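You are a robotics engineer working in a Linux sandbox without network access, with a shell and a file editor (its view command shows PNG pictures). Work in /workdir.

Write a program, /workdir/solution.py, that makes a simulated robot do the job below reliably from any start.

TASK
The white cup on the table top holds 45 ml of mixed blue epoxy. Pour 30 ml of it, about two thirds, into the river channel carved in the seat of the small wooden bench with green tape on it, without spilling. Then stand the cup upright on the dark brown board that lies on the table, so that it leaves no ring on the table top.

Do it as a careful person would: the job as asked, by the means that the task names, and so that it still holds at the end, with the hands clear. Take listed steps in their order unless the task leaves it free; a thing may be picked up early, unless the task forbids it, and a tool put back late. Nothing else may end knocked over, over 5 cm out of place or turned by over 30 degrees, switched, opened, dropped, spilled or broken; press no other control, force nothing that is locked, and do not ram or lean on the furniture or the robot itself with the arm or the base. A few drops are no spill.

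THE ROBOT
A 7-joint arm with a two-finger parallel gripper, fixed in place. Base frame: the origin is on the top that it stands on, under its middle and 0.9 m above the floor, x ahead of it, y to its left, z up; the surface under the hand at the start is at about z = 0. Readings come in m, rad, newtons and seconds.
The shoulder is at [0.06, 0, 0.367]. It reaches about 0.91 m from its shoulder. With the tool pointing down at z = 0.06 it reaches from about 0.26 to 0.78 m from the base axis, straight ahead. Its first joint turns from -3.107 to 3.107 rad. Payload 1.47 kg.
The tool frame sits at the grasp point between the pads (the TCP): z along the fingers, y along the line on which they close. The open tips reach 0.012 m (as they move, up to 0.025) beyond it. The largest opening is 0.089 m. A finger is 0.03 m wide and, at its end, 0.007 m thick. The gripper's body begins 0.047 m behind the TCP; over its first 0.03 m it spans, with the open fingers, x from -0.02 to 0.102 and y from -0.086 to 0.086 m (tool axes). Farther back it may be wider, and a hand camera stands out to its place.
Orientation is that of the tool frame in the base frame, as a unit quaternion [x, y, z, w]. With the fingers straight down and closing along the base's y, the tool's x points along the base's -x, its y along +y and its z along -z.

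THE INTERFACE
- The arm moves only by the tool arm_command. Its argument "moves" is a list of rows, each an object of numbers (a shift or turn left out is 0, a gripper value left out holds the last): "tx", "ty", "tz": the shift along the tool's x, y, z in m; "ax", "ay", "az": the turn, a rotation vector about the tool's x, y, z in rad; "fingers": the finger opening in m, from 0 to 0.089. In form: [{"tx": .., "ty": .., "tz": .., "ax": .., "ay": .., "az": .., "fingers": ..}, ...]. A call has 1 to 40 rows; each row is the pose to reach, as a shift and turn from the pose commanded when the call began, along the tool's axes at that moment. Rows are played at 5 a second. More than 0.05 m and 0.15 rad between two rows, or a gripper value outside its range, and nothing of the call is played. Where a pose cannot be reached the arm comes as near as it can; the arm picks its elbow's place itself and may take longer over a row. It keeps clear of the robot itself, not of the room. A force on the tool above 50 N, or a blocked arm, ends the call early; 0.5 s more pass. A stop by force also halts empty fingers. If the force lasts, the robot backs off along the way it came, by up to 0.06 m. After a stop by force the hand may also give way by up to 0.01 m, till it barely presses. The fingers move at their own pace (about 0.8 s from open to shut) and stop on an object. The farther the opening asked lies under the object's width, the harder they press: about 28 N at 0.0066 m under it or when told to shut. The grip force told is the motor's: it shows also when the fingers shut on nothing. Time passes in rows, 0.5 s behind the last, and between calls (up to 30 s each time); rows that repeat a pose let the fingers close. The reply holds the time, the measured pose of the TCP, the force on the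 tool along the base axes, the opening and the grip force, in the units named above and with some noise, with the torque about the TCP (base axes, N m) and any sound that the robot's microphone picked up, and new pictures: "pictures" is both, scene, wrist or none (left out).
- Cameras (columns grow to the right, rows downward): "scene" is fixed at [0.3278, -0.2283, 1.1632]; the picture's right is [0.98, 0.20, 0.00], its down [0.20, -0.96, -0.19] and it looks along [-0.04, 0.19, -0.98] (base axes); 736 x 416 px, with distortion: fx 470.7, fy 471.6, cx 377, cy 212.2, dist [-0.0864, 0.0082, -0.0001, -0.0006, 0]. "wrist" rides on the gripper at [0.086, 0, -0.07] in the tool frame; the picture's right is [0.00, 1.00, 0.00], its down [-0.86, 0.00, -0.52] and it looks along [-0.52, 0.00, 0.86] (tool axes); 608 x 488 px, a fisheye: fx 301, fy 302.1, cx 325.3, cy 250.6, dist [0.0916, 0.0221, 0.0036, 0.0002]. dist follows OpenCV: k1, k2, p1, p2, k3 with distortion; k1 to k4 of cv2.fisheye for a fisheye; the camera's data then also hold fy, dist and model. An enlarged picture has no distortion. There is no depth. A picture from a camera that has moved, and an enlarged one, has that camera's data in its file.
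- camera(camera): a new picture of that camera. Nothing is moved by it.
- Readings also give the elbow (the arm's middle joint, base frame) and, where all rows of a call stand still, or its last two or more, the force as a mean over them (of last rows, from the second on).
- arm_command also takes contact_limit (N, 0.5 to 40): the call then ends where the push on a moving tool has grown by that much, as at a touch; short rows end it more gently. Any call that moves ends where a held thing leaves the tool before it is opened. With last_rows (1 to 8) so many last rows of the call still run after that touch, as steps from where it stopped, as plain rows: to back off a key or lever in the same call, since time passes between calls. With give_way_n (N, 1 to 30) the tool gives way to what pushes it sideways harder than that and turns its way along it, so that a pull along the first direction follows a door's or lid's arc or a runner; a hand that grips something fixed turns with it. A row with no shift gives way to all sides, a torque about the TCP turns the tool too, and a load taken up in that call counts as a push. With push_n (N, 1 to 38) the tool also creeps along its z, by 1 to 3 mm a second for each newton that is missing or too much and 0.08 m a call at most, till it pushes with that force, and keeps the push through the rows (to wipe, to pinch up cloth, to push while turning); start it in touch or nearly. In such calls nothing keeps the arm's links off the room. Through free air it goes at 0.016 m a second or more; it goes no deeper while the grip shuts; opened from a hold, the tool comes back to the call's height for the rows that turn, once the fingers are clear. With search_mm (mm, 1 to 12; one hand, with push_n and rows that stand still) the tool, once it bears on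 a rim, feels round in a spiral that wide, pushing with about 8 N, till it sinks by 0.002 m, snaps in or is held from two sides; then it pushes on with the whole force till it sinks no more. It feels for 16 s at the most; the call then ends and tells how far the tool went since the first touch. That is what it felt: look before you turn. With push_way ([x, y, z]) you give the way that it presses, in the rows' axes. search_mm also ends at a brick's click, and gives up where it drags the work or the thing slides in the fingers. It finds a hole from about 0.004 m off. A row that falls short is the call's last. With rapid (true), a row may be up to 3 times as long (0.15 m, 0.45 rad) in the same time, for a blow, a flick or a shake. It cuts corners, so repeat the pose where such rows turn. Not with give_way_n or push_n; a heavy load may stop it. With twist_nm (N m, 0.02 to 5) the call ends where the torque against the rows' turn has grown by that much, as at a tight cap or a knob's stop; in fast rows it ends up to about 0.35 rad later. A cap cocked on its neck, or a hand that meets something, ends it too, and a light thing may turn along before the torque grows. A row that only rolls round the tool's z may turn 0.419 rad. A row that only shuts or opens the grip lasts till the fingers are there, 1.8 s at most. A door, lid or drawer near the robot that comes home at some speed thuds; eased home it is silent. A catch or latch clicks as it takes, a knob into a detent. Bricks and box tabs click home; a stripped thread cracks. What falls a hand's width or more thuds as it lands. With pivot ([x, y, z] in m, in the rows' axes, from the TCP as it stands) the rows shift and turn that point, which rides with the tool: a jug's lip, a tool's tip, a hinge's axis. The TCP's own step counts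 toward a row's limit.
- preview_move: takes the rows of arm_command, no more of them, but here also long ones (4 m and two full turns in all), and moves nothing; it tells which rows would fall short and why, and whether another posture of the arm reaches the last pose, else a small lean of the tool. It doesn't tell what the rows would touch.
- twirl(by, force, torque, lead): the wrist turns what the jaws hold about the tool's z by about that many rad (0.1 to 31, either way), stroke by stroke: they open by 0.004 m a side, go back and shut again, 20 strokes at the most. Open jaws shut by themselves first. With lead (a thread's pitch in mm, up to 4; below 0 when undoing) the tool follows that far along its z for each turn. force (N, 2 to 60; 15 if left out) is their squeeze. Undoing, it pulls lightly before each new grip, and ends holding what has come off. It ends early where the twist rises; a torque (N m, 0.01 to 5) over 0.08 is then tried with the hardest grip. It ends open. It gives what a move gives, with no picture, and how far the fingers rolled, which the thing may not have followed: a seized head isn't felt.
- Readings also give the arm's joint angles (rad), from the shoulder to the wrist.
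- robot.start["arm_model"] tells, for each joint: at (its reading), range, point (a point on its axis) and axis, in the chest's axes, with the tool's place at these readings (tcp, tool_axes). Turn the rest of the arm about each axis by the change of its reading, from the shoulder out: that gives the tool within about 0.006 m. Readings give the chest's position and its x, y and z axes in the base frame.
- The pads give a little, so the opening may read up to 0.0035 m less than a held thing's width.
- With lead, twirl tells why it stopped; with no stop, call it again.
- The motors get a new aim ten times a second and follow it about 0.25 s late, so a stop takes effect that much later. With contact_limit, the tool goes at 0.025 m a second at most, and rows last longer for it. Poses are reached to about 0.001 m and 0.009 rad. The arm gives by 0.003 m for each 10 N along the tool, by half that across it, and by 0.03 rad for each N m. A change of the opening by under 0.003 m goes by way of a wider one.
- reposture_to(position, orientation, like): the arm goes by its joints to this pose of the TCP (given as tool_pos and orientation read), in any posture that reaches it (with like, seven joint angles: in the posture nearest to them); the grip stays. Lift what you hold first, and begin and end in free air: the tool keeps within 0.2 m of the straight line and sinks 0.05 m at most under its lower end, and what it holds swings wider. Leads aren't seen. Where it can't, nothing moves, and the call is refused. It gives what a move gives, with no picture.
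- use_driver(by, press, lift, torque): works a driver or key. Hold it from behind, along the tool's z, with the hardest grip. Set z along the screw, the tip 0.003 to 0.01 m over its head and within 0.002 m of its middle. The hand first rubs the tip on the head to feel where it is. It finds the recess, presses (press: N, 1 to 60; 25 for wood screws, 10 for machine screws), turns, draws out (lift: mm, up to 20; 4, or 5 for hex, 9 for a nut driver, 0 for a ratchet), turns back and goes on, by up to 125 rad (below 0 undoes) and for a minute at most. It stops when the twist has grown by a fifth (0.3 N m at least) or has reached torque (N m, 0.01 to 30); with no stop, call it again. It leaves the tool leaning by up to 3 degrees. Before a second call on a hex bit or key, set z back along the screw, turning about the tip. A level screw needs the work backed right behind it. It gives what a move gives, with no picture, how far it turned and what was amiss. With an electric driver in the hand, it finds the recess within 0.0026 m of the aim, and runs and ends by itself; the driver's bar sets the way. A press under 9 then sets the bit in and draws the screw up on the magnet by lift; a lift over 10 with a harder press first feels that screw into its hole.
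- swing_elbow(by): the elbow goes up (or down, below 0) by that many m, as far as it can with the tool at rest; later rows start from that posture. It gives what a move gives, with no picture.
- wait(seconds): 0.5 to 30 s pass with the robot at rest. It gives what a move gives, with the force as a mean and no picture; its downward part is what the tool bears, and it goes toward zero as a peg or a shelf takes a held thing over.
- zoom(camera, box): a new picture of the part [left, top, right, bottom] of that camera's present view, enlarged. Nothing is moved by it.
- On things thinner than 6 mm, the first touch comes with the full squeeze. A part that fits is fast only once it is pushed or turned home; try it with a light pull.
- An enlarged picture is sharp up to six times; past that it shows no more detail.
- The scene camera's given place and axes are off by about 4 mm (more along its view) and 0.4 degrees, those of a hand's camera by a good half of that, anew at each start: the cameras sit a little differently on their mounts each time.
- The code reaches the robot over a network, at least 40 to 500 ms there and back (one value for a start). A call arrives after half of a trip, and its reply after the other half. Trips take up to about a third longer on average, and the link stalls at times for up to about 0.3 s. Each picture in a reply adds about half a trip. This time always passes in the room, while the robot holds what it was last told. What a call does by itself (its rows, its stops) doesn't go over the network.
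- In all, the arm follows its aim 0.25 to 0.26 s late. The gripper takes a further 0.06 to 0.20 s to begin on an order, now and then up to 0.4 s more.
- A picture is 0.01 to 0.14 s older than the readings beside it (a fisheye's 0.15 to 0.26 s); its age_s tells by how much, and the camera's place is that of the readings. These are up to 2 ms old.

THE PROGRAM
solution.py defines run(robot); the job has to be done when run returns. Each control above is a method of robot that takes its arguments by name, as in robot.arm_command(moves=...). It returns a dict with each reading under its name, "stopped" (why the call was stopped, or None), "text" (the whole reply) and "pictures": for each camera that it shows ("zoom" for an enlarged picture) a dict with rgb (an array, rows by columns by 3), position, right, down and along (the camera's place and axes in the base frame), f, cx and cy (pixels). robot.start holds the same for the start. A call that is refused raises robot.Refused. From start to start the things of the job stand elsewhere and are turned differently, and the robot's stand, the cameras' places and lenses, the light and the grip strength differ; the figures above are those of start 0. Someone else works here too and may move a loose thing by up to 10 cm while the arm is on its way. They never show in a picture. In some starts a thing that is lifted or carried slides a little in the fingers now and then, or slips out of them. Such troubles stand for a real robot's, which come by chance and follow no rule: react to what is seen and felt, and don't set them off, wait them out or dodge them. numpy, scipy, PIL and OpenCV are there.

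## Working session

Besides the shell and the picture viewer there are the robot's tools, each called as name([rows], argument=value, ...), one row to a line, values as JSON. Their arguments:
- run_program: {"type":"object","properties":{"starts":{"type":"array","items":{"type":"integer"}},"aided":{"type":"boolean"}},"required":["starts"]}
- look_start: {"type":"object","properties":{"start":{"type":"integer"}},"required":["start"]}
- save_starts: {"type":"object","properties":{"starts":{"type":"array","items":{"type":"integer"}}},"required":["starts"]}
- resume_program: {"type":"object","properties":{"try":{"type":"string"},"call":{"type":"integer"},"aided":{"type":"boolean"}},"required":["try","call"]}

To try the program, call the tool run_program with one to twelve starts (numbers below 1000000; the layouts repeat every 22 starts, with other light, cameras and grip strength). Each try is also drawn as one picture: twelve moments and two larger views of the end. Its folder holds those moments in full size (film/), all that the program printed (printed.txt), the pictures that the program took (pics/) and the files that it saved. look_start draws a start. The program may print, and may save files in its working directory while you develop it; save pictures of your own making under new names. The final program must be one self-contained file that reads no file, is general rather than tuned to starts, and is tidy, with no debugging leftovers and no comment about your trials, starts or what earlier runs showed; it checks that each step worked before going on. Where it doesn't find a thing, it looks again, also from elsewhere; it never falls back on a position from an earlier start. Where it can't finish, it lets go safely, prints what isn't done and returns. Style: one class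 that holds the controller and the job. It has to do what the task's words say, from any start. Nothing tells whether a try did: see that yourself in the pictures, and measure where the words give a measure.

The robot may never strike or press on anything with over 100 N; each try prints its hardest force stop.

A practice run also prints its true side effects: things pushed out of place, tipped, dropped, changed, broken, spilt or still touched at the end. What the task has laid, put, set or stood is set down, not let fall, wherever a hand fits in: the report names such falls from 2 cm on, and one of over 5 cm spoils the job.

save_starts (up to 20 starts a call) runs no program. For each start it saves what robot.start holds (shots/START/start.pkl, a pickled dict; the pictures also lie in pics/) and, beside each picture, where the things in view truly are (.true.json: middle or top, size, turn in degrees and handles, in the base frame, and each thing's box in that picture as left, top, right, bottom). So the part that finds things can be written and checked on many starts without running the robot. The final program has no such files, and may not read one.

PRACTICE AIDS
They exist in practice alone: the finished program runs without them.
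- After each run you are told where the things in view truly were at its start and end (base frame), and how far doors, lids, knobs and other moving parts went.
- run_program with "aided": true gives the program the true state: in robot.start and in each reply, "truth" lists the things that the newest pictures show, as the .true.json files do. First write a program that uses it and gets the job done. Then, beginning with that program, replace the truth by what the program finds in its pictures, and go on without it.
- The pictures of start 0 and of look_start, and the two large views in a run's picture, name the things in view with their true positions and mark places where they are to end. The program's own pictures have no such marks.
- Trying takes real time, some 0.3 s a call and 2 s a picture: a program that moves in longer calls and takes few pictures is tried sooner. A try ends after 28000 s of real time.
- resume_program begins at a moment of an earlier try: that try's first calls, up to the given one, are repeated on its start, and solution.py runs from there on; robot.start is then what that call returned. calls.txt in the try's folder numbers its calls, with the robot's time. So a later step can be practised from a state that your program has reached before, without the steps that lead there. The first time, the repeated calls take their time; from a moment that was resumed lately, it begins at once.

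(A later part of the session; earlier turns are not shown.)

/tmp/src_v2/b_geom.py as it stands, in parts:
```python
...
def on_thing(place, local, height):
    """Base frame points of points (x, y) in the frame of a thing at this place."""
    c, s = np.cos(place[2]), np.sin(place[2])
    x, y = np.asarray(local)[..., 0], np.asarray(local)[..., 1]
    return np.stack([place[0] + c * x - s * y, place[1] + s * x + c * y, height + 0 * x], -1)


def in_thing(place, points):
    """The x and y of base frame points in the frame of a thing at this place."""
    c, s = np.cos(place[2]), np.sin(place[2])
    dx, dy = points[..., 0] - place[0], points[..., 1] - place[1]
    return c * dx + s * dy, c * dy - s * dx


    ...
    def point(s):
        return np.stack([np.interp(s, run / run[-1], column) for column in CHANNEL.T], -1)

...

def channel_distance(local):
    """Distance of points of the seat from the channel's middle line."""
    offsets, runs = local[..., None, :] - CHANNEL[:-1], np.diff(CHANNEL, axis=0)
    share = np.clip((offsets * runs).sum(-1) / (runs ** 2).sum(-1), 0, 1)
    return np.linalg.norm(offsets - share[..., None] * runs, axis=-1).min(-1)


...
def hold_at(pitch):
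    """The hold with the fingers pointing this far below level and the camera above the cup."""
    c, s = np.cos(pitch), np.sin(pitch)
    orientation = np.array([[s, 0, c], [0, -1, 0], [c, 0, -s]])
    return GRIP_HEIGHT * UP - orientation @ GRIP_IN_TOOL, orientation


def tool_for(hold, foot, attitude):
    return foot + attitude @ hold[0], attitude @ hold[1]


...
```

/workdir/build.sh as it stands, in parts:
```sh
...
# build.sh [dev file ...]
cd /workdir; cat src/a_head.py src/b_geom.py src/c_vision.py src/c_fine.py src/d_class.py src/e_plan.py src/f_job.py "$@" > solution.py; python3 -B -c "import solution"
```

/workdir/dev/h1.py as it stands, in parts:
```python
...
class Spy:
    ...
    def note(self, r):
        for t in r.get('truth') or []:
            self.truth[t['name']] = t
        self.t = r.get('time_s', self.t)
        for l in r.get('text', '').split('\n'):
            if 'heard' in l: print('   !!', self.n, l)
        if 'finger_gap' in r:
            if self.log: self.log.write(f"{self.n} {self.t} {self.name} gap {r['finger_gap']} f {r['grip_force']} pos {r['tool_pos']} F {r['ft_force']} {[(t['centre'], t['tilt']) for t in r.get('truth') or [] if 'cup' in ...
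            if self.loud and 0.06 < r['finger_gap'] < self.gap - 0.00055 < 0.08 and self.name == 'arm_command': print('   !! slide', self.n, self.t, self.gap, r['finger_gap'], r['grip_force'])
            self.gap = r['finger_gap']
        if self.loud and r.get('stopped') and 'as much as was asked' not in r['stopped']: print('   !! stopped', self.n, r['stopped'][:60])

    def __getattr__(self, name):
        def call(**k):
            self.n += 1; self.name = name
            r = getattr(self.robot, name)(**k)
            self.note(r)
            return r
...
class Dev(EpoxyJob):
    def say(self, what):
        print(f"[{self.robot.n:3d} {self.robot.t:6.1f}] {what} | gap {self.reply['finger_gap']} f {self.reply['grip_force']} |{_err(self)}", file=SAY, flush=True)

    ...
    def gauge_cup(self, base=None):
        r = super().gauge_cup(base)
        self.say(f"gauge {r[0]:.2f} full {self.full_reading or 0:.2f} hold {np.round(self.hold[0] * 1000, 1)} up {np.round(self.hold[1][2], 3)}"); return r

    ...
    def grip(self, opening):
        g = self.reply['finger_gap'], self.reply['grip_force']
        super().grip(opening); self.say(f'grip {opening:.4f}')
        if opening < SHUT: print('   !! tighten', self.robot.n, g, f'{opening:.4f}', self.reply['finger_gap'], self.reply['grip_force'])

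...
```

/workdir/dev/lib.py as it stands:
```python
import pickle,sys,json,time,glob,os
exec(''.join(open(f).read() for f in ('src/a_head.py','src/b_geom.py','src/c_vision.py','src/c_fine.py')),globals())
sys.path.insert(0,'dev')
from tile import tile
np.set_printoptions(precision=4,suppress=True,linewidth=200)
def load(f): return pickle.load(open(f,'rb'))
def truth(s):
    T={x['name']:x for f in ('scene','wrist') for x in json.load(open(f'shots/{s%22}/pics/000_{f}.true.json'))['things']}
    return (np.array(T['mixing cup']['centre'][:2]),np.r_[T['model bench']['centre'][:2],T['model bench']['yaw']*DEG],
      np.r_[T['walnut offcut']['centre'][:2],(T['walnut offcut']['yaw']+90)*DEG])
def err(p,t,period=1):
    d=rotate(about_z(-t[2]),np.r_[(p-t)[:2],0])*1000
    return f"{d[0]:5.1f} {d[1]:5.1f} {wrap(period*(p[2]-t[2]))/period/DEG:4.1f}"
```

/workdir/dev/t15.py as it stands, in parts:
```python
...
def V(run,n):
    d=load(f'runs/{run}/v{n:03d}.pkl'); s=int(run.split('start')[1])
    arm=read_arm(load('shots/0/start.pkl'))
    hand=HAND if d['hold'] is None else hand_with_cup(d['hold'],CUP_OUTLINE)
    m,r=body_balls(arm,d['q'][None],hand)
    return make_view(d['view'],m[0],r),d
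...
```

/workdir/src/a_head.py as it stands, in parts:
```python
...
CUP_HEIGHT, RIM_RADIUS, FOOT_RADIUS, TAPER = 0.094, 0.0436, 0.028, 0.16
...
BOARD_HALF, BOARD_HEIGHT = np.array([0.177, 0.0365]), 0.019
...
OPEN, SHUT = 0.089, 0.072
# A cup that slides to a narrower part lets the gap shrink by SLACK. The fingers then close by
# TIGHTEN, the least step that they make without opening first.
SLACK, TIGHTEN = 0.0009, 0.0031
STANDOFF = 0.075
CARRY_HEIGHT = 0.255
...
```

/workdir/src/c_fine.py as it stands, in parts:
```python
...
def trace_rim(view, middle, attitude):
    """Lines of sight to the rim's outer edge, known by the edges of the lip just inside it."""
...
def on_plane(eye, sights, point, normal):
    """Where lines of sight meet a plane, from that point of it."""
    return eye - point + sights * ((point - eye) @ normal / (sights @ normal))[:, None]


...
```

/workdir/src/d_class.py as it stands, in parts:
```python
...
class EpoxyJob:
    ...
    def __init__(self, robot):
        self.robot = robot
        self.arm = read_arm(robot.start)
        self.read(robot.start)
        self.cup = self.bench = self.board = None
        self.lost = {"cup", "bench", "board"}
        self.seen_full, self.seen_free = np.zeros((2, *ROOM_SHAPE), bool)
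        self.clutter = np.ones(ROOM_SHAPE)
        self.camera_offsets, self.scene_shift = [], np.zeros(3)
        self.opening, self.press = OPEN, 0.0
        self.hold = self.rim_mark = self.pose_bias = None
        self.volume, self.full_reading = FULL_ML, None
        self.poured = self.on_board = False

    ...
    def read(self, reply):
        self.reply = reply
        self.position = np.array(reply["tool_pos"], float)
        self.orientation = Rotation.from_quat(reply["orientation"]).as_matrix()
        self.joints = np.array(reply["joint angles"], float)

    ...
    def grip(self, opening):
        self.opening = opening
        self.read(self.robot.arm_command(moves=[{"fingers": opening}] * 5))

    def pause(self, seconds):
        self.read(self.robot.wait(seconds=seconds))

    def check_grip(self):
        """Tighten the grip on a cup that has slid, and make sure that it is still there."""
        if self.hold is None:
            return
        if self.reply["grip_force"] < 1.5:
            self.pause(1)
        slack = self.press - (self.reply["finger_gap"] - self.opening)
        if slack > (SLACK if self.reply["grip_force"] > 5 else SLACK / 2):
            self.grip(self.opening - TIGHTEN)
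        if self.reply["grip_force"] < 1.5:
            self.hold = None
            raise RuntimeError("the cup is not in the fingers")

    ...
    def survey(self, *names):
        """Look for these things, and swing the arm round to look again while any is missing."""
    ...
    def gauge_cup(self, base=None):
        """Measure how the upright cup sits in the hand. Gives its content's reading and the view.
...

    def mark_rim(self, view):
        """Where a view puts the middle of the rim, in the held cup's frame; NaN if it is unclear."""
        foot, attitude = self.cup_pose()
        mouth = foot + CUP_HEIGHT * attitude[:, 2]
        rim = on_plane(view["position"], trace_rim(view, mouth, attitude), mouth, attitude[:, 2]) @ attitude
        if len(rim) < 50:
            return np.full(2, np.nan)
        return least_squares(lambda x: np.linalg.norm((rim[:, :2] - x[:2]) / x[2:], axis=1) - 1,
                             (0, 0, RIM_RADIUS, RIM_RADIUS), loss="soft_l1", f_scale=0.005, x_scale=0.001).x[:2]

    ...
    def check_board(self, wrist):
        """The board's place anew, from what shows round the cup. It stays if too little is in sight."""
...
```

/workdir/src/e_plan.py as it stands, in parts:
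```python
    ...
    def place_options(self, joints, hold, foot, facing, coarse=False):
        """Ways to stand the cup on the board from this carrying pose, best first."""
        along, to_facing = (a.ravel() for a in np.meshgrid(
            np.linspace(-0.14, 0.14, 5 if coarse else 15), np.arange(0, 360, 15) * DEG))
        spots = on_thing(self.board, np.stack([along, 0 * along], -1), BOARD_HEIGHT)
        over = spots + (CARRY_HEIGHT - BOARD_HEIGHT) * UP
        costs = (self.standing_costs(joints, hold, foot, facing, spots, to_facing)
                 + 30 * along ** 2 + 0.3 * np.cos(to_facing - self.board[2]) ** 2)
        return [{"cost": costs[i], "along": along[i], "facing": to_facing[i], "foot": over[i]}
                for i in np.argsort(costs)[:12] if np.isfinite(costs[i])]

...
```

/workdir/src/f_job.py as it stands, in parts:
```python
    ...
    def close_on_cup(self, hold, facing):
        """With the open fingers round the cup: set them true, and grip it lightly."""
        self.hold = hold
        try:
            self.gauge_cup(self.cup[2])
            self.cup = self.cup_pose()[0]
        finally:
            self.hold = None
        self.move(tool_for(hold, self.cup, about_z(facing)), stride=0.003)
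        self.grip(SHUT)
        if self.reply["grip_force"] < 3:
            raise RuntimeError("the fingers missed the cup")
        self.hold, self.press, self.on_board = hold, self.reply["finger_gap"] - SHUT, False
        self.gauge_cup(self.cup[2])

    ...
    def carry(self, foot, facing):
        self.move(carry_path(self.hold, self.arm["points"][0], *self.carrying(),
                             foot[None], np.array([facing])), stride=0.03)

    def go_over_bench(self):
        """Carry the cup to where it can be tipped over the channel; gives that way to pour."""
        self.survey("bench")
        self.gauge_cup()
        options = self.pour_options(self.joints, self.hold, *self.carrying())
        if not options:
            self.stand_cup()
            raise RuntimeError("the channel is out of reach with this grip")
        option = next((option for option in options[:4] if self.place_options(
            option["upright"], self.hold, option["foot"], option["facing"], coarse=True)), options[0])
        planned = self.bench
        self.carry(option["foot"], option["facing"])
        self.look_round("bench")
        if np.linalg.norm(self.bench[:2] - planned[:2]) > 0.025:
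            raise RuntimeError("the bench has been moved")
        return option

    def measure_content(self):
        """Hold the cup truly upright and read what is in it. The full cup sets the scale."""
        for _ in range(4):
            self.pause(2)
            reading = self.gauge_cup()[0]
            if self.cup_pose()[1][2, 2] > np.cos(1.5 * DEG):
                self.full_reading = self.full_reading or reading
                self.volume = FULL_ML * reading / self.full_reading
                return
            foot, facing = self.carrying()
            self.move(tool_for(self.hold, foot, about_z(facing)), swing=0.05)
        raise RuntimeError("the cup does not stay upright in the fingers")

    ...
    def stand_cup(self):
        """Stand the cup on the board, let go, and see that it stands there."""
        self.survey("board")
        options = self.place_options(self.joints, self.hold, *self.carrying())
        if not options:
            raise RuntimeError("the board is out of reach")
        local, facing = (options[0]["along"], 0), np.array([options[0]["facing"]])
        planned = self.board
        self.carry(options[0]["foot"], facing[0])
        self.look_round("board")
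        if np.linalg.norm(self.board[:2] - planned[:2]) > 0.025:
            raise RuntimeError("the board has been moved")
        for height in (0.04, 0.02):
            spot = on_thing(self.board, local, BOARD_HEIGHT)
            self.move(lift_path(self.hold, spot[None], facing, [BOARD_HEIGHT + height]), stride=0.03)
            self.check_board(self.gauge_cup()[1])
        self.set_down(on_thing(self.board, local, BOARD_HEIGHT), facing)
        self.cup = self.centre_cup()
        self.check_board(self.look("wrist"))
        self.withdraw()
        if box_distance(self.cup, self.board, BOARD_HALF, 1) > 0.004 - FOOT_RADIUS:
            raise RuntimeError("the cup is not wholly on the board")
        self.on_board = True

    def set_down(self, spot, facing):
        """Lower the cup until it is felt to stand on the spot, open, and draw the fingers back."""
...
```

```bash
cd /workdir && cat > dev/t23.py <<'EOF'
exec(open('dev/t15.py').read().split("if __name__")[0])
import re
def width(hold):
    t=np.linspace(-0.02,0.016,73)
    p=hold[0]+np.stack([0.015+0*t,0*t,t],1)@hold[1].T
    r=0.028+0.16*p[:,2]; w=2*np.sqrt(np.maximum(r*r-p[:,0]**2,0)); return w.max()
for run in sys.argv[1:]:
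    print(run)
    for l in open(f'runs/{run}/say.txt'):
        m=re.match(r'\[\s*(\d+).*gauge .* hold \[(.*?)\] up \[(.*?)\] \| gap (\S+) f (\S+)',l)
        if not m: continue
        n=int(m[1]); v,d=V(run,n-1); c,dc=V(run,n)
        hold=d['hold']; att=d['R']@hold[1].T; foot=d['pos']-att@hold[0]
        mouth=foot+CUP_HEIGHT*att[:,2]
        rim=on_plane(v['position'],trace_rim(v,mouth,att),mouth,att[:,2])@att
        x=least_squares(lambda x: np.linalg.norm((rim[:, :2] - x[:2]) / x[2:], axis=1) - 1,(0, 0, RIM_RADIUS, RIM_RADIUS), loss="soft_l1", f_scale=0.005, x_scale=0.001).x
        h=np.array(m[2].split(),float)/1000; up=np.array(m[3].split(),float)
        H=(h,hold_at(np.arctan2(-up[2],up[0]))[1])
        print(n,m[4],m[5],f'sq {(width(H)-float(m[4]))*1000:.1f}',f'axes {x[2]*2000:.1f} {x[3]*2000:.1f} oval {(1-x[3]/x[2])*87.2:.1f}',len(rim))
EOF
python3 dev/t23.py 019_start20 019_start8 018_start10 018_start12 018_start14 018_start6 019_start3
```

```text
019_start20
11 0.089 0.1 sq -10.6 axes 92.4 92.4 oval 0.0 120
15 0.0748 6.5 sq 4.7 axes 90.2 85.3 oval 4.7 119
22 0.071 7.4 sq 6.1 axes 93.5 88.0 oval 5.1 120
29 0.0684 7.4 sq 6.8 axes 96.4 89.0 oval 6.6 109
39 0.0655 7.7 sq 8.2 axes 95.2 85.9 oval 8.6 120
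43 0.0655 7.7 sq 8.2 axes 91.1 82.6 oval 8.2 120
60 0.0655 7.1 sq 8.4 axes 90.4 82.1 oval 8.0 120
69 0.0622 5.6 sq 8.9 axes 91.2 86.1 oval 4.8 120
73 0.0598 7.9 sq 10.8 axes 90.6 81.0 oval 9.3 120
019_start8
11 0.0887 0.1 sq -8.1 axes 87.0 86.9 oval 0.2 117
15 0.0754 7.6 sq 4.2 axes 89.2 84.3 oval 4.8 120
22 0.0711 8.9 sq 7.4 axes 88.3 81.8 oval 6.4 120
29 0.0688 9.6 sq 9.8 axes 88.2 78.6 oval 9.4 120
36 0.0656 10.3 sq 11.2 axes 90.5 79.8 oval 10.4 116
40 0.0656 10.2 sq 11.2 axes 88.7 78.1 oval 10.5 117
58 0.0626 11.0 sq 12.3 axes 92.1 82.6 oval 9.1 117
62 0.0626 11.4 sq 12.1 axes 88.0 78.2 oval 9.7 120
78 0.0626 10.6 sq 12.2 axes 89.0 78.5 oval 10.3 120
96 0.0621 8.6 sq 11.5 axes 95.0 83.6 oval 10.4 119
100 0.0621 8.5 sq 11.5 axes 88.7 78.7 oval 9.8 120
018_start10
11 0.0888 0.0 sq -9.3 axes 86.3 88.0 oval -1.8 120
15 0.0749 7.3 sq 4.3 axes 88.4 83.7 oval 4.6 117
21 0.0745 6.0 sq 5.0 axes 87.4 82.5 oval 4.9 118
27 0.0745 6.6 sq 4.9 axes 89.6 83.8 oval 5.7 116
44 0.0745 5.0 sq 4.8 axes 89.0 83.3 oval 5.6 118
54 0.0688 8.6 sq 7.4 axes 92.1 89.6 oval 2.3 118
57 0.0688 7.9 sq 7.7 axes 90.9 81.1 oval 9.4 120
108 0.089 0.1 sq -9.6 axes 88.5 86.8 oval 1.6 119
112 0.0751 6.6 sq 5.2 axes 87.4 81.2 oval 6.2 114
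123 0.0717 8.9 sq 8.9 axes 86.2 76.7 oval 9.6 116
126 0.0717 8.4 sq 8.8 axes 91.2 80.7 oval 10.0 117
018_start12
11 0.0888 0.1 sq -8.7 axes 89.9 90.0 oval -0.1 114
15 0.0743 7.5 sq 5.3 axes 88.0 82.8 oval 5.2 120
21 0.074 6.9 sq 5.6 axes 89.0 83.4 oval 5.5 120
28 0.0705 5.7 sq 5.8 axes 81.3 82.0 oval -0.7 119
32 0.0705 5.0 sq 6.0 axes 89.4 84.6 oval 4.6 119
49 0.0705 5.9 sq 6.2 axes 88.9 84.6 oval 4.2 119
58 0.0682 6.3 sq 7.9 axes 86.2 83.0 oval 3.3 120
61 0.0682 6.5 sq 7.9 axes 89.4 84.3 oval 5.0 120
112 0.0886 0.0 sq -8.0 axes 88.5 87.0 oval 1.5 114
116 0.0745 6.8 sq 5.3 axes 88.7 83.5 oval 5.1 120
126 0.0745 6.1 sq 5.3 axes 89.5 84.1 oval 5.3 120
129 0.0745 6.0 sq 5.3 axes 89.4 84.0 oval 5.3 120
018_start14
11 0.0888 0.0 sq -9.6 axes 88.9 88.6 oval 0.3 120
15 0.0742 8.6 sq 6.0 axes 87.5 81.9 oval 5.5 120
21 0.074 7.4 sq 6.3 axes 88.2 82.4 oval 5.8 120
27 0.0736 6.8 sq 5.9 axes 89.9 84.3 oval 5.4 120
31 0.0736 7.2 sq 6.0 axes 88.3 82.9 oval 5.4 120
37 0.0736 4.6 sq 4.9 axes 91.1 86.3 oval 4.6 120
54 0.0736 4.7 sq 5.0 axes 88.8 84.3 oval 4.3 120
63 0.0703 6.6 sq 6.2 axes 89.6 85.1 oval 4.3 120
66 0.0703 7.0 sq 6.2 axes 88.5 83.2 oval 5.3 120
018_start6
11 0.0886 0.1 sq -9.8 axes 82.3 81.3 oval 1.1 114
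15 0.075 8.8 sq 4.6 axes 80.8 74.8 oval 6.4 116
22 0.071 7.0 sq 8.2 axes 82.2 73.8 oval 8.9 119
28 0.071 7.6 sq 8.2 axes 82.8 73.6 oval 9.7 119
45 0.071 6.8 sq 8.2 axes 82.8 73.7 oval 9.6 118
53 0.071 7.5 sq 8.3 axes 82.8 74.1 oval 9.1 117
56 0.071 6.7 sq 8.2 axes 82.3 73.6 oval 9.2 118
019_start3
11 0.0889 0.0 sq -9.7 axes 85.0 85.0 oval -0.0 107
15 0.0749 10.5 sq 4.9 axes 83.1 78.0 oval 5.4 108
21 0.0745 8.2 sq 5.2 axes 84.4 78.5 oval 6.1 118
27 0.0745 8.1 sq 4.8 axes 85.1 79.0 oval 6.2 119
44 0.0745 8.2 sq 4.8 axes 84.3 78.4 oval 6.1 119
52 0.0745 8.6 sq 4.5 axes 84.3 78.7 oval 5.8 119
55 0.0745 8.1 sq 4.5 axes 84.5 78.8 oval 5.9 117
```

```bash
cd /workdir && sed -n 20,26p runs/019_start4/log.txt | cut -c1-150; ls runs/019_start4 | head -50; python3 - <<'EOF'
import pickle,numpy as np
np.set_printoptions(precision=3,suppress=True)
for n in (46,49,53,56,58):
    d=pickle.load(open(f'runs/019_start4/v{n:03d}.pkl','rb')); print(n,d['q'],d['pos'])
print(pickle.load(open('shots/0/start.pkl','rb'))['arm_model']['range'])
EOF
```

```text
40 97.0 wait gap 0.0747 f 6.6 pos [0.8553, 0.0229, 0.2911] F [0.0, 0.0, -0.5] [([0.867, 0.031, 0.27], 55)]
41 100.9 arm_command gap 0.0747 f 6.8 pos [0.8547, 0.025, 0.3215] F [-0.1, 0.6, -0.4] [([0.867, 0.012, 0.302], 0)]
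42 103.6 wait gap 0.0747 f 6.8 pos [0.8546, 0.0251, 0.3212] F [0.4, -0.3, 0.4] [([0.867, 0.013, 0.302], 0)]
47 111.4 arm_command gap 0.0747 f 6.9 pos [0.8408, -0.2606, 0.3224] F [-0.4, 0.7, 0.4] [([0.858, -0.265, 0.303], 0)]
50 116.1 arm_command gap 0.0747 f 6.7 pos [0.8951, -0.265, 0.2322] F [0.2, 0.6, -0.6] [([0.912, -0.269, 0.213], 0)]
51 118.6 arm_command gap 0.0747 f 6.8 pos [0.893, -0.2638, 0.3062] F [-1.0, 0.4, -1.2] [([0.91, -0.268, 0.287], 0)]
54 123.7 arm_command gap 0.0747 f 7.1 pos [0.8417, -0.257, 0.3216] F [-1.2, -0.5, 0.2] [([0.857, -0.266, 0.302], 0)]
calls.txt
film
film.png
log.txt
pics
printed.txt
say.txt
solution.py
v001.pkl
v002.pkl
v004.pkl
v005.pkl
v007.pkl
v008.pkl
v010.pkl
v011.pkl
v014.pkl
v015.pkl
v018.pkl
v019.pkl
v020.pkl
v021.pkl
v023.pkl
v024.pkl
v026.pkl
v027.pkl
v029.pkl
v032.pkl
v036.pkl
v043.pkl
v044.pkl
v045.pkl
v046.pkl
v048.pkl
v049.pkl
v052.pkl
v053.pkl
v055.pkl
v056.pkl
v058.pkl
v059.pkl
v061.pkl
v062.pkl
v099.pkl
v100.pkl
v101.pkl
46 [ 0.197  0.951 -0.047  0.88  -0.749  0.958  1.306] [0.855 0.025 0.321]
49 [-0.62   0.899  0.454  1.15  -0.548  0.398  0.218] [ 0.841 -0.261  0.322]
53 [-0.365  1.302  0.241  0.407 -0.23   0.66  -0.014] [ 0.893 -0.264  0.306]
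56 [-0.365  0.855  0.093  1.138 -0.527  0.419  0.597] [ 0.842 -0.257  0.322]
58 [-0.264  1.199 -0.133  1.082 -0.569  0.113  0.803] [ 0.841 -0.256  0.126]
[[-3.05433, 3.05433], [-2.02458, 2.05949], [-3.05433, 3.05433], [-0.05236, 3.15905], [-3.05433, 3.05433], [-1.65806, 3.10669], [-3.05433, 3.05433]]
```

```bash
cd /workdir && cat > /tmp/sub.py <<'EOF'
def sub(path, old, new):
    s=open(path).read(); assert s.count(old)==1, (path, old, s.count(old)); open(path,'w').write(s.replace(old,new))
EOF
python3 - <<'EOF'
exec(open('/tmp/sub.py').read())
sub('src/a_head.py','''# A cup that slides to a narrower part lets the gap shrink by SLACK. The fingers then close by
# TIGHTEN, the least step that they make without opening first.
SLACK, TIGHTEN = 0.0009, 0.0031
''','''PAD_EDGE = np.linspace((0.015, 0, -0.02), (0.015, 0, 0.016), 37)
# The soft cup is held by pressing it in by LEAST_SQUEEZE; 10 mm would crack it. Where it slides to
# a narrower part, the fingers close by TIGHTEN, their least step that does not open them first.
LEAST_SQUEEZE, TIGHTEN = 0.004, 0.0031
''')
sub('src/b_geom.py','''def tool_for(hold, foot, attitude):''','''def width_at(hold):
    """The cup's width between the pads' upper edges, before they press it in."""
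    edge = hold[0] + PAD_EDGE @ hold[1].T
    return 2 * np.sqrt(((FOOT_RADIUS + TAPER * edge[:, 2]) ** 2 - edge[:, 0] ** 2).max())


def tool_for(hold, foot, attitude):''')
sub('src/b_geom.py','''def channel_distance(local):''','''def along_board(board, point):
    """The spot for a cup, on the middle line of the board's top, that is nearest to a point."""
    return on_thing(board, (np.clip(in_thing(board, point)[0], -0.14, 0.14), 0), BOARD_HEIGHT)


def channel_distance(local):''')
sub('src/d_class.py','self.opening, self.press = OPEN, 0.0','self.opening = OPEN')
sub('src/d_class.py','''        """Tighten the grip on a cup that has slid, and make sure that it is still there."""
        if self.hold is None:
            return
        if self.reply["grip_force"] < 1.5:
            self.pause(1)
        slack = self.press - (self.reply["finger_gap"] - self.opening)
        if slack > (SLACK if self.reply["grip_force"] > 5 else SLACK / 2):
            self.grip(self.opening - TIGHTEN)
        if self.reply["grip_force"] < 1.5:
''','''        """Tighten a grip that has gone slack, and make sure that the cup is still there."""
        if self.hold is None:
            return
        if self.reply["grip_force"] < 2.5:
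            self.grip(self.opening - TIGHTEN)
        if self.reply["grip_force"] < 1.5:
''')
sub('src/d_class.py','''    def mark_rim(self, view):''','''    def check_hold(self):
        """Gauge the held cup, and grip it closer if it has slid to where it is narrower."""
        reading, view = self.gauge_cup()
        if width_at(self.hold) - self.reply["finger_gap"] < LEAST_SQUEEZE:
            self.grip(self.opening - TIGHTEN)
            reading, view = self.gauge_cup()
        return reading, view

    def mark_rim(self, view):''')
sub('src/f_job.py','self.hold, self.press, self.on_board = hold, self.reply["finger_gap"] - SHUT, False','self.hold, self.on_board = hold, False')
sub('src/f_job.py','''        self.survey("bench")
        self.gauge_cup()
''','''        self.check_hold()
        self.survey("bench")
''')
sub('src/f_job.py','reading = self.gauge_cup()[0]','reading = self.check_hold()[0]')
sub('src/f_job.py','''        local, facing = (options[0]["along"], 0), np.array([options[0]["facing"]])
        planned = self.board
        self.carry(options[0]["foot"], facing[0])
''','''        over, facing = options[0]["foot"], np.array([options[0]["facing"]])
        planned = self.board
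        self.carry(over, facing[0])
''')
sub('src/f_job.py','''            spot = on_thing(self.board, local, BOARD_HEIGHT)
''','''            spot = along_board(self.board, over)
''')
sub('src/f_job.py','self.check_board(self.gauge_cup()[1])','self.check_board(self.check_hold()[1])')
sub('src/f_job.py','self.set_down(on_thing(self.board, local, BOARD_HEIGHT), facing)','self.set_down(along_board(self.board, over), facing)')
sub('src/e_plan.py','{"cost": costs[i], "along": along[i], "facing"','{"cost": costs[i], "facing"')
sub('dev/h1.py','''up {np.round(self.hold[1][2], 3)}")''','''up {np.round(self.hold[1][2], 3)} sq {(width_at(self.hold) - self.reply['finger_gap']) * 1000:.1f}")''')
sub('dev/h1.py','''        if opening < SHUT: print('   !! tighten', self.robot.n, g,''','''        if opening < SHUT: print('   !! tighten', self.robot.n, g, f'sq {(width_at(self.hold) - g[0]) * 1000:.1f}',''')
sub('dev/h1.py','''if self.loud and 0.06 < r['finger_gap'] < self.gap - 0.00055 < 0.08 and self.name == 'arm_command':''','''if self.loud and 0.05 < r['finger_gap'] < self.gap - 0.00055 < 0.08 and self.name != 'grip':''')
sub('dev/h1.py','''self.n += 1; self.name = name
''','''self.n += 1; self.name = 'grip' if 'fingers' in k.get('moves', [{}])[0] else name
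''')
EOF
./build.sh dev/h1.py && echo ok
```

```text
ok
```

run_program(starts=[20,8,4,10,12,14,6,0,22,23,24,25], aided=true)

```text
start 20: the program ran to its end; ended at 143 s after 66 calls; force stops 0; side effects: none; picture: runs/020_start20/film.png
truly, at the start (base frame, m): mixing cup middle [0.866, -0.204, 0.047], turned 96.0 degrees; model bench middle [0.952, 0.022, 0.1], turned 15.0 degrees; walnut offcut middle [0.672, -0.269, 0.01], turned -7.0 degrees; rasp disc middle [0.333, -0.057, 0.101], turned to 0.0 degrees (shut 0.0, open 360.0)
truly, at the end (base frame, m): mixing cup middle [0.676, -0.265, 0.066], turned 114.0 degrees; model bench middle [0.952, 0.022, 0.1], turned 15.0 degrees; walnut offcut middle [0.672, -0.269, 0.01], turned -7.0 degrees; short tape strip middle [0.86, -0.078, 0.183], turned 15.0 degrees; rasp disc middle [0.333, -0.057, 0.101], turned to 0.0 degrees (shut 0.0, open 360.0); cam clamp lever middle [0.322, -0.226, 0.016], turned to 0.0 degrees (shut 0.0, open 90.0)
truly, parts that move: rasp disc turns from 0 (shut) to 360 (open) degrees: 0 at the start, 0 to 0 on the way, 0 at the end; cam clamp lever turns from 0 (shut) to 90 (open) degrees: 0 at the start, 0 to 0 on the way, 0 at the end
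   !! slide 17 42.9 0.0746 0.0735 3.0
   !! tighten 20 (0.0735, 3.0) sq 3.1 0.0689 0.0705 6.5
   !! slide 59 130.2 0.0703 0.0695 3.9
Poured about 32 ml into the channel.
The cup stands on the board.

start 8: the program ran to its end; ended at 177 s after 77 calls; force stops 0; side effects: none; picture: runs/020_start8/film.png
truly, at the start (base frame, m): mixing cup middle [0.625, -0.221, 0.047], turned -14.0 degrees; model bench middle [0.762, -0.046, 0.1], turned 166.0 degrees; walnut offcut middle [0.639, -0.341, 0.01], turned -93.0 degrees
truly, at the end (base frame, m): mixing cup middle [0.643, -0.339, 0.066], turned -41.0 degrees; model bench middle [0.762, -0.046, 0.1], turned 166.0 degrees; walnut offcut middle [0.639, -0.341, 0.01], turned -93.0 degrees
truly, parts that move: cam clamp lever turns from 0 (shut) to 90 (open) degrees: 0 at the start, 0 to 0 on the way, 0 at the end; rasp disc turns from 0 (shut) to 360 (open) degrees: 0 at the start, 0 to 0 on the way, 0 at the end; tape tail turns from -8 (shut) to 120 (open) degrees: 0 at the start, 0 to 0 on the way, 0 at the end
   !! slide 34 84.4 0.0747 0.0736 4.2
   !! not still 36
Poured about 32 ml into the channel.
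The cup stands on the board.

start 4: the program ran to its end; ended at 143 s after 63 calls; force stops 0; side effects: none; picture: runs/020_start4/film.png
truly, at the start (base frame, m): mixing cup middle [0.672, 0.007, 0.047], turned 29.0 degrees; model bench middle [0.953, 0.009, 0.1], turned 7.0 degrees; walnut offcut middle [0.916, -0.271, 0.01], turned -93.0 degrees
truly, at the end (base frame, m): mixing cup middle [0.857, -0.268, 0.066], turned 89.0 degrees; model bench middle [0.953, 0.009, 0.1], turned 7.0 degrees; walnut offcut middle [0.916, -0.271, 0.01], turned -93.0 degrees; short tape strip middle [0.849, -0.073, 0.183], turned 7.0 degrees; long tape strip middle [1.021, -0.038, 0.178], turned 7.0 degrees
truly, parts that move: rasp disc turns from 0 (shut) to 360 (open) degrees: 0 at the start, 0 to 0 on the way, 0 at the end; tape tail turns from -8 (shut) to 120 (open) degrees: 0 at the start, 0 to 0 on the way, 0 at the end
Poured about 31 ml into the channel.
The cup stands on the board.

start 10: the program ran to its end; ended at 285 s after 127 calls; force stops 0; side effects: none; picture: runs/020_start10/film.png
truly, at the start (base frame, m): mixing cup middle [0.586, 0.027, 0.047], turned -91.0 degrees; model bench middle [0.251, -0.23, 0.1], turned 9.0 degrees; walnut offcut middle [0.371, 0.096, 0.01], turned 169.0 degrees
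truly, at the end (base frame, m): mixing cup middle [0.587, 0.027, 0.047], turned -92.0 degrees; model bench middle [0.251, -0.23, 0.1], turned 9.0 degrees; walnut offcut middle [0.371, 0.096, 0.01], turned 169.0 degrees; cam clamp lever middle [0.778, 0.026, 0.016], turned to 0.0 degrees (shut 0.0, open 90.0); rasp disc middle [0.767, -0.143, 0.101], turned to 0.0 degrees (shut 0.0, open 360.0)
truly, parts that move: cam clamp lever turns from 0 (shut) to 90 (open) degrees: 0 at the start, 0 to 0 on the way, 0 at the end; rasp disc turns from 0 (shut) to 360 (open) degrees: 0 at the start, 0 to 0 on the way, 0 at the end; tape tail turns from -8 (shut) to 120 (open) degrees: 0 at the start, 0 to 0 on the way, 0 at the end
   !! slide 22 64.2 0.0745 0.0736 4.2
   !! tighten 28 (0.0736, 3.8) sq 3.9 0.0689 0.0716 7.4
   !! slide 40 98.3 0.0716 0.0702 4.8
   !! not still 43
   !! not still 54
   !! stopped 55 stopped in row 17: the held thing left the tool; the command
Trouble: the arm stopped: stopped in row 17: the held thing left the tool; the commanded pose is now the measured one.
   at ['attempt:1400', 'finish:1431', 'pour:1331', 'pour_once:1319', 'tilt:1557', 'tilt:1289', 'move:814']
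   !! tighten 60 (0.07, 3.8) sq 4.0 0.0658 0.068 7.8
   !! not still 72
   !! not still 78
Trouble: the channel does not show under the cup.
   at ['attempt:1400', 'finish:1431', 'pour:1331', 'pour_once:1311', 'take_aim:1554', 'take_aim:1298']
Trouble: the cup does not show between the fingers.
   at ['attempt:1400', 'finish:1431', 'pour:1325', 'measure_content:1547', 'measure_content:1277', 'check_hold:983', 'gauge_cup:1528', 'gauge_cup:979']
Trouble: the cup does not show between the fingers.
   at ['attempt:1400', 'finish:1431', 'pour:1324', 'go_over_bench:1550', 'go_over_bench:1258', 'check_hold:983', 'gauge_cup:1528', 'gauge_cup:979']
Trouble: the cup does not show between the fingers.
   at ['attempt:1400', 'finish:1431', 'pour:1324', 'go_over_bench:1550', 'go_over_bench:1258', 'check_hold:983', 'gauge_cup:1528', 'gauge_cup:979']
Trouble: the cup does not show between the fingers.
   at ['attempt:1400', 'finish:1431', 'pour:1324', 'go_over_bench:1550', 'go_over_bench:1258', 'check_hold:983', 'gauge_cup:1528', 'gauge_cup:979']
Trouble: the cup does not show between the fingers.
   at ['attempt:1400', 'stand_cup:1355', 'check_hold:983', 'gauge_cup:1528', 'gauge_cup:979']
Not done: 30 ml were to be poured; about 26 ml have left the cup.
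Not done: the cup is not on the board.

start 12: the program ran to its end; ended at 241 s after 88 calls; force stops 0; side effects: mixing cup tipped; spilled 13 ml or g; something was spilt; picture: runs/020_start12/film.png
truly, at the start (base frame, m): mixing cup middle [0.3, -0.468, 0.047], turned -172.0 degrees; model bench middle [0.55, -0.642, 0.1], turned -136.0 degrees; walnut offcut middle [0.19, -0.624, 0.01], turned 23.0 degrees; rasp disc middle [0.124, -0.205, 0.101], turned to 0.0 degrees (shut 0.0, open 360.0)
truly, at the end (base frame, m): mixing cup middle [0.63, -0.6, 0.235], turned -59.0 degrees; model bench middle [0.55, -0.642, 0.1], turned -136.0 degrees; walnut offcut middle [0.19, -0.624, 0.01], turned 23.0 degrees; short tape strip middle [0.587, -0.517, 0.183], turned -136.0 degrees; long tape strip middle [0.469, -0.643, 0.178], turned -136.0 degrees
truly, parts that move: rasp disc turns from 0 (shut) to 360 (open) degrees: 0 at the start, 0 to 0 on the way, 0 at the end; cam clamp lever turns from 0 (shut) to 90 (open) degrees: 0 at the start, 0 to 0 on the way, 0 at the end
   !! slide 22 58.3 0.0742 0.0732 4.9
   !! stopped 38 stopped in row 20: the held thing left the tool; the command
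   !! tighten 39 (0.0753, 0.1) sq 3.7 0.0689 0.0692 0.1
Trouble: the cup is not in the fingers.
   at ['attempt:1400', 'finish:1431', 'pour:1331', 'pour_once:1313', 'tilt:1557', 'tilt:1289', 'move:812', 'check_grip:831']
Trouble: the cup does not show where it stood.
   at ['attempt:1400', 'finish:1429', 'take_cup:1221', 'centre_cup:1525', 'centre_cup:953']
Trouble: the cup does not show where it stood.
   at ['attempt:1400', 'finish:1429', 'take_cup:1221', 'centre_cup:1525', 'centre_cup:953']
Trouble: the cup does not show where it stood.
   at ['attempt:1400', 'finish:1429', 'take_cup:1221', 'centre_cup:1525', 'centre_cup:953']
Trouble: the cup does not show where it stood.
   at ['attempt:1400', 'finish:1429', 'take_cup:1221', 'centre_cup:1525', 'centre_cup:953']
Not done: 30 ml were to be poured; about 25 ml have left the cup.
Not done: the cup is not on the board.

start 14: the program ran to its end; ended at 180 s after 80 calls; force stops 0; side effects: mixing cup tipped; picture: runs/020_start14/film.png
truly, at the start (base frame, m): mixing cup middle [0.465, 0.027, 0.047], turned 48.0 degrees; model bench middle [0.336, -0.379, 0.1], turned 72.0 degrees; walnut offcut middle [0.292, 0.319, 0.01], turned 73.0 degrees; long tape strip middle [0.423, -0.339, 0.178], turned 72.0 degrees; short tape strip middle [0.363, -0.509, 0.183], turned 72.0 degrees
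truly, at the end (base frame, m): mixing cup middle [0.344, -0.367, 0.234], turned -17.0 degrees; model bench middle [0.336, -0.379, 0.1], turned 72.0 degrees; walnut offcut middle [0.292, 0.319, 0.01], turned 73.0 degrees
truly, parts that move: cam clamp lever turns from 0 (shut) to 90 (open) degrees: 0 at the start, 0 to 0 on the way, 0 at the end; rasp disc turns from 0 (shut) to 360 (open) degrees: 0 at the start, 0 to 0 on the way, 0 at the end; grinder switch slides from 0 (shut) to 12 (open) mm: 0 at the start, 0 to 0 on the way, 0 at the end; tape tail turns from -8 (shut) to 120 (open) degrees: 0 at the start, 0 to 0 on the way, 0 at the end
   !! slide 22 57.0 0.0739 0.0716 0.0
   !! stopped 22 stopped in row 17: the held thing left the tool; the command
   !! tighten 23 (0.0716, 0.0) sq 8.5 0.0689 0.0687 0.1
Trouble: the cup is not in the fingers.
   at ['attempt:1400', 'finish:1431', 'pour:1324', 'go_over_bench:1550', 'go_over_bench:1267', 'carry:1253', 'move:812', 'check_grip:831']
   !! slide 56 128.8 0.0731 0.0725 0.1
   !! stopped 56 stopped in row 10: the held thing left the tool; the command
   !! tighten 57 (0.0725, 0.1) sq 7.2 0.0689 0.0692 0.2
Trouble: the cup is not in the fingers.
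   at ['attempt:1400', 'finish:1431', 'pour:1331', 'pour_once:1313', 'tilt:1557', 'tilt:1289', 'move:812', 'check_grip:831']
Trouble: found no cup.
   at ['attempt:1400', 'finish:1429', 'take_cup:1210', 'survey:937']
Not done: 30 ml were to be poured; about 0 ml have left the cup.
Not done: the cup is not on the board.

start 6: the program ran to its end; ended at 198 s after 92 calls; force stops 0; side effects: none; picture: runs/020_start6/film.png
truly, at the start (base frame, m): mixing cup middle [0.48, 0.026, 0.047], turned -2.0 degrees; model bench middle [0.55, 0.484, 0.1], turned 51.0 degrees; walnut offcut middle [0.854, 0.259, 0.01], turned 120.0 degrees; short tape strip middle [0.531, 0.353, 0.183], turned 51.0 degrees; long tape strip middle [0.63, 0.497, 0.178], turned 51.0 degrees
truly, at the end (base frame, m): mixing cup middle [0.836, 0.249, 0.066], turned -165.0 degrees; model bench middle [0.55, 0.484, 0.1], turned 51.0 degrees; walnut offcut middle [0.854, 0.259, 0.01], turned 120.0 degrees; short tape strip middle [0.531, 0.353, 0.183], turned 51.0 degrees; long tape strip middle [0.63, 0.497, 0.178], turned 51.0 degrees
truly, parts that move: rasp disc turns from 0 (shut) to 360 (open) degrees: 0 at the start, 0 to 0 on the way, 0 at the end; cam clamp lever turns from 0 (shut) to 90 (open) degrees: 0 at the start, 0 to 0 on the way, 0 at the end; grinder switch slides from 0 (shut) to 12 (open) mm: 0 at the start, 0 to 0 on the way, 0 at the end
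   !! slide 16 39.1 0.075 0.0743 7.5
   !! slide 22 52.3 0.0743 0.0732 4.4
   !! 51 heard: thud
   !! slide 51 118.4 0.0732 0.0718 0.0
   !! stopped 51 stopped in row 11: the held thing left the tool; the command
   !! tighten 52 (0.0718, 0.0) sq 6.7 0.0689 0.0686 0.1
Trouble: the cup is not in the fingers.
   at ['attempt:1400', 'finish:1432', 'stand_cup:1348', 'carry:1253', 'move:812', 'check_grip:831']
Poured about 32 ml into the channel.
The cup stands on the board.

start 0: the program ran to its end; ended at 169 s after 79 calls; force stops 0; side effects: mixing cup tipped; picture: runs/020_start0/film.png
truly, at the start (base frame, m): mixing cup middle [0.636, 0.121, 0.047], turned 14.0 degrees; model bench middle [0.336, -0.207, 0.1], turned 95.0 degrees; walnut offcut middle [0.325, 0.252, 0.01], turned 3.0 degrees; long tape strip middle [0.385, -0.142, 0.178], turned 95.0 degrees
truly, at the end (base frame, m): mixing cup middle [0.341, -0.25, 0.233], turned 11.0 degrees; model bench middle [0.336, -0.207, 0.1], turned 95.0 degrees; walnut offcut middle [0.325, 0.252, 0.01], turned 3.0 degrees; wide tape roll middle [0.106, -0.435, 0.024], turned 180.0 degrees; tape tail middle [0.035, -0.402, 0.015], turned to 0.0 degrees (shut -8.0, open 120.0); short tape strip middle [0.412, -0.315, 0.183], turned 95.0 degrees; long tape strip middle [0.386, -0.142, 0.178], turned 95.0 degrees
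truly, parts that move: rasp disc turns from 0 (shut) to 360 (open) degrees: 0 at the start, 0 to 0 on the way, 0 at the end; cam clamp lever turns from 0 (shut) to 90 (open) degrees: 0 at the start, 0 to 0 on the way, 0 at the end; grinder switch slides from 0 (shut) to 12 (open) mm: 0 at the start, 0 to 0 on the way, 0 at the end; tape tail turns from -8 (shut) to 120 (open) degrees: 0 at the start, 0 to 0 on the way, 0 at the end
   !! slide 17 46.2 0.0742 0.0734 6.7
   !! slide 22 56.6 0.0734 0.0725 0.1
   !! stopped 22 stopped in row 19: the held thing left the tool; the command
   !! tighten 23 (0.0725, 0.1) sq 6.0 0.0689 0.0688 0.1
Trouble: the cup is not in the fingers.
   at ['attempt:1400', 'finish:1431', 'pour:1324', 'go_over_bench:1550', 'go_over_bench:1267', 'carry:1253', 'move:812', 'check_grip:831']
   !! stopped 59 stopped in row 17: the held thing left the tool; the command
   !! tighten 60 (0.0736, 0.1) sq 5.3 0.0689 0.0686 0.0
Trouble: the cup is not in the fingers.
   at ['attempt:1400', 'finish:1431', 'pour:1331', 'pour_once:1313', 'tilt:1557', 'tilt:1289', 'move:812', 'check_grip:831']
Trouble: found no cup.
   at ['attempt:1400', 'finish:1429', 'take_cup:1210', 'survey:937']
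Not done: 30 ml were to be poured; about 25 ml have left the cup.
Not done: the cup is not on the board.

start 22: the program ran to its end; ended at 137 s after 63 calls; force stops 0; side effects: none; picture: runs/020_start22/film.png
truly, at the start (base frame, m): mixing cup middle [0.636, 0.121, 0.047], turned 14.0 degrees; model bench middle [0.336, -0.207, 0.1], turned 95.0 degrees; walnut offcut middle [0.325, 0.252, 0.01], turned 3.0 degrees
truly, at the end (base frame, m): mixing cup middle [0.324, 0.253, 0.066], turned 92.0 degrees; model bench middle [0.336, -0.207, 0.1], turned 95.0 degrees; walnut offcut middle [0.325, 0.252, 0.01], turned 3.0 degrees; long tape strip middle [0.385, -0.142, 0.178], turned 95.0 degrees
truly, parts that move: rasp disc turns from 0 (shut) to 360 (open) degrees: 0 at the start, 0 to 0 on the way, 0 at the end; cam clamp lever turns from 0 (shut) to 90 (open) degrees: 0 at the start, 0 to 0 on the way, 0 at the end; tape tail turns from -8 (shut) to 120 (open) degrees: 0 at the start, 0 to 0 on the way, 0 at the end
Poured about 31 ml into the channel.
The cup stands on the board.

start 23: the program ran to its end; ended at 148 s after 63 calls; force stops 0; side effects: none; picture: runs/020_start23/film.png
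truly, at the start (base frame, m): mixing cup middle [0.355, 0.043, 0.047], turned 173.0 degrees; model bench middle [0.414, -0.194, 0.1], turned -140.0 degrees; walnut offcut middle [0.558, 0.223, 0.01], turned -174.0 degrees; short tape strip middle [0.46, -0.066, 0.183], turned -140.0 degrees; long tape strip middle [0.322, -0.19, 0.178], turned -140.0 degrees
truly, at the end (base frame, m): mixing cup middle [0.557, 0.239, 0.066], turned -76.0 degrees; model bench middle [0.414, -0.194, 0.1], turned -140.0 degrees; walnut offcut middle [0.558, 0.223, 0.01], turned -174.0 degrees; short tape strip middle [0.46, -0.066, 0.183], turned -140.0 degrees
truly, parts that move: cam clamp lever turns from 0 (shut) to 90 (open) degrees: 0 at the start, 0 to 0 on the way, 0 at the end; rasp disc turns from 0 (shut) to 360 (open) degrees: 0 at the start, 0 to 0 on the way, 0 at the end; grinder switch slides from 0 (shut) to 12 (open) mm: 0 at the start, 0 to 0 on the way, 0 at the end
   !! slide 16 46.4 0.0742 0.0735 5.5
   !! slide 47 123.8 0.074 0.0731 3.9
Poured about 29 ml into the channel.
The cup stands on the board.

start 24: the program ran to its end; ended at 154 s after 63 calls; force stops 0; side effects: none; picture: runs/020_start24/film.png
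truly, at the start (base frame, m): mixing cup middle [0.536, -0.302, 0.047], turned 157.0 degrees; model bench middle [0.721, 0.171, 0.1], turned -109.0 degrees; walnut offcut middle [0.801, -0.317, 0.01], turned -41.0 degrees; rasp disc middle [0.233, -0.057, 0.101], turned to 0.0 degrees (shut 0.0, open 360.0); cam clamp lever middle [0.222, -0.226, 0.016], turned to 0.0 degrees (shut 0.0, open 90.0)
truly, at the end (base frame, m): mixing cup middle [0.801, -0.318, 0.066], turned -139.0 degrees; model bench middle [0.721, 0.171, 0.1], turned -109.0 degrees; walnut offcut middle [0.801, -0.317, 0.01], turned -41.0 degrees; long tape strip middle [0.633, 0.133, 0.178], turned -109.0 degrees
truly, parts that move: rasp disc turns from 0 (shut) to 360 (open) degrees: 0 at the start, 0 to 0 on the way, 0 at the end; cam clamp lever turns from 0 (shut) to 90 (open) degrees: 0 at the start, 0 to 0 on the way, 0 at the end; tape tail turns from -8 (shut) to 120 (open) degrees: 0 at the start, 0 to 0 on the way, 0 at the end
   !! slide 16 41.2 0.0753 0.0746 7.1
Poured about 34 ml into the channel.
The cup stands on the board.

start 25: the program ran to its end; ended at 135 s after 63 calls; force stops 0; side effects: none; picture: runs/020_start25/film.png
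truly, at the start (base frame, m): mixing cup middle [0.284, 0.103, 0.047], turned 27.0 degrees; model bench middle [0.49, -0.147, 0.1], turned 83.0 degrees; walnut offcut middle [0.592, 0.207, 0.01], turned -50.0 degrees; long tape strip middle [0.561, -0.095, 0.178], turned 83.0 degrees; short tape strip middle [0.541, -0.268, 0.183], turned 83.0 degrees
truly, at the end (base frame, m): mixing cup middle [0.592, 0.207, 0.066], turned 121.0 degrees; model bench middle [0.49, -0.147, 0.1], turned 83.0 degrees; walnut offcut middle [0.592, 0.207, 0.01], turned -50.0 degrees; long tape strip middle [0.561, -0.095, 0.178], turned 83.0 degrees
truly, parts that move: rasp disc turns from 0 (shut) to 360 (open) degrees: 0 at the start, 0 to 0 on the way, 0 at the end; grinder switch slides from 0 (shut) to 12 (open) mm: 0 at the start, 0 to 0 on the way, 0 at the end; cam clamp lever turns from 0 (shut) to 90 (open) degrees: 0 at the start, 0 to 0 on the way, 0 at the end
Poured about 33 ml into the channel.
The cup stands on the board.
```

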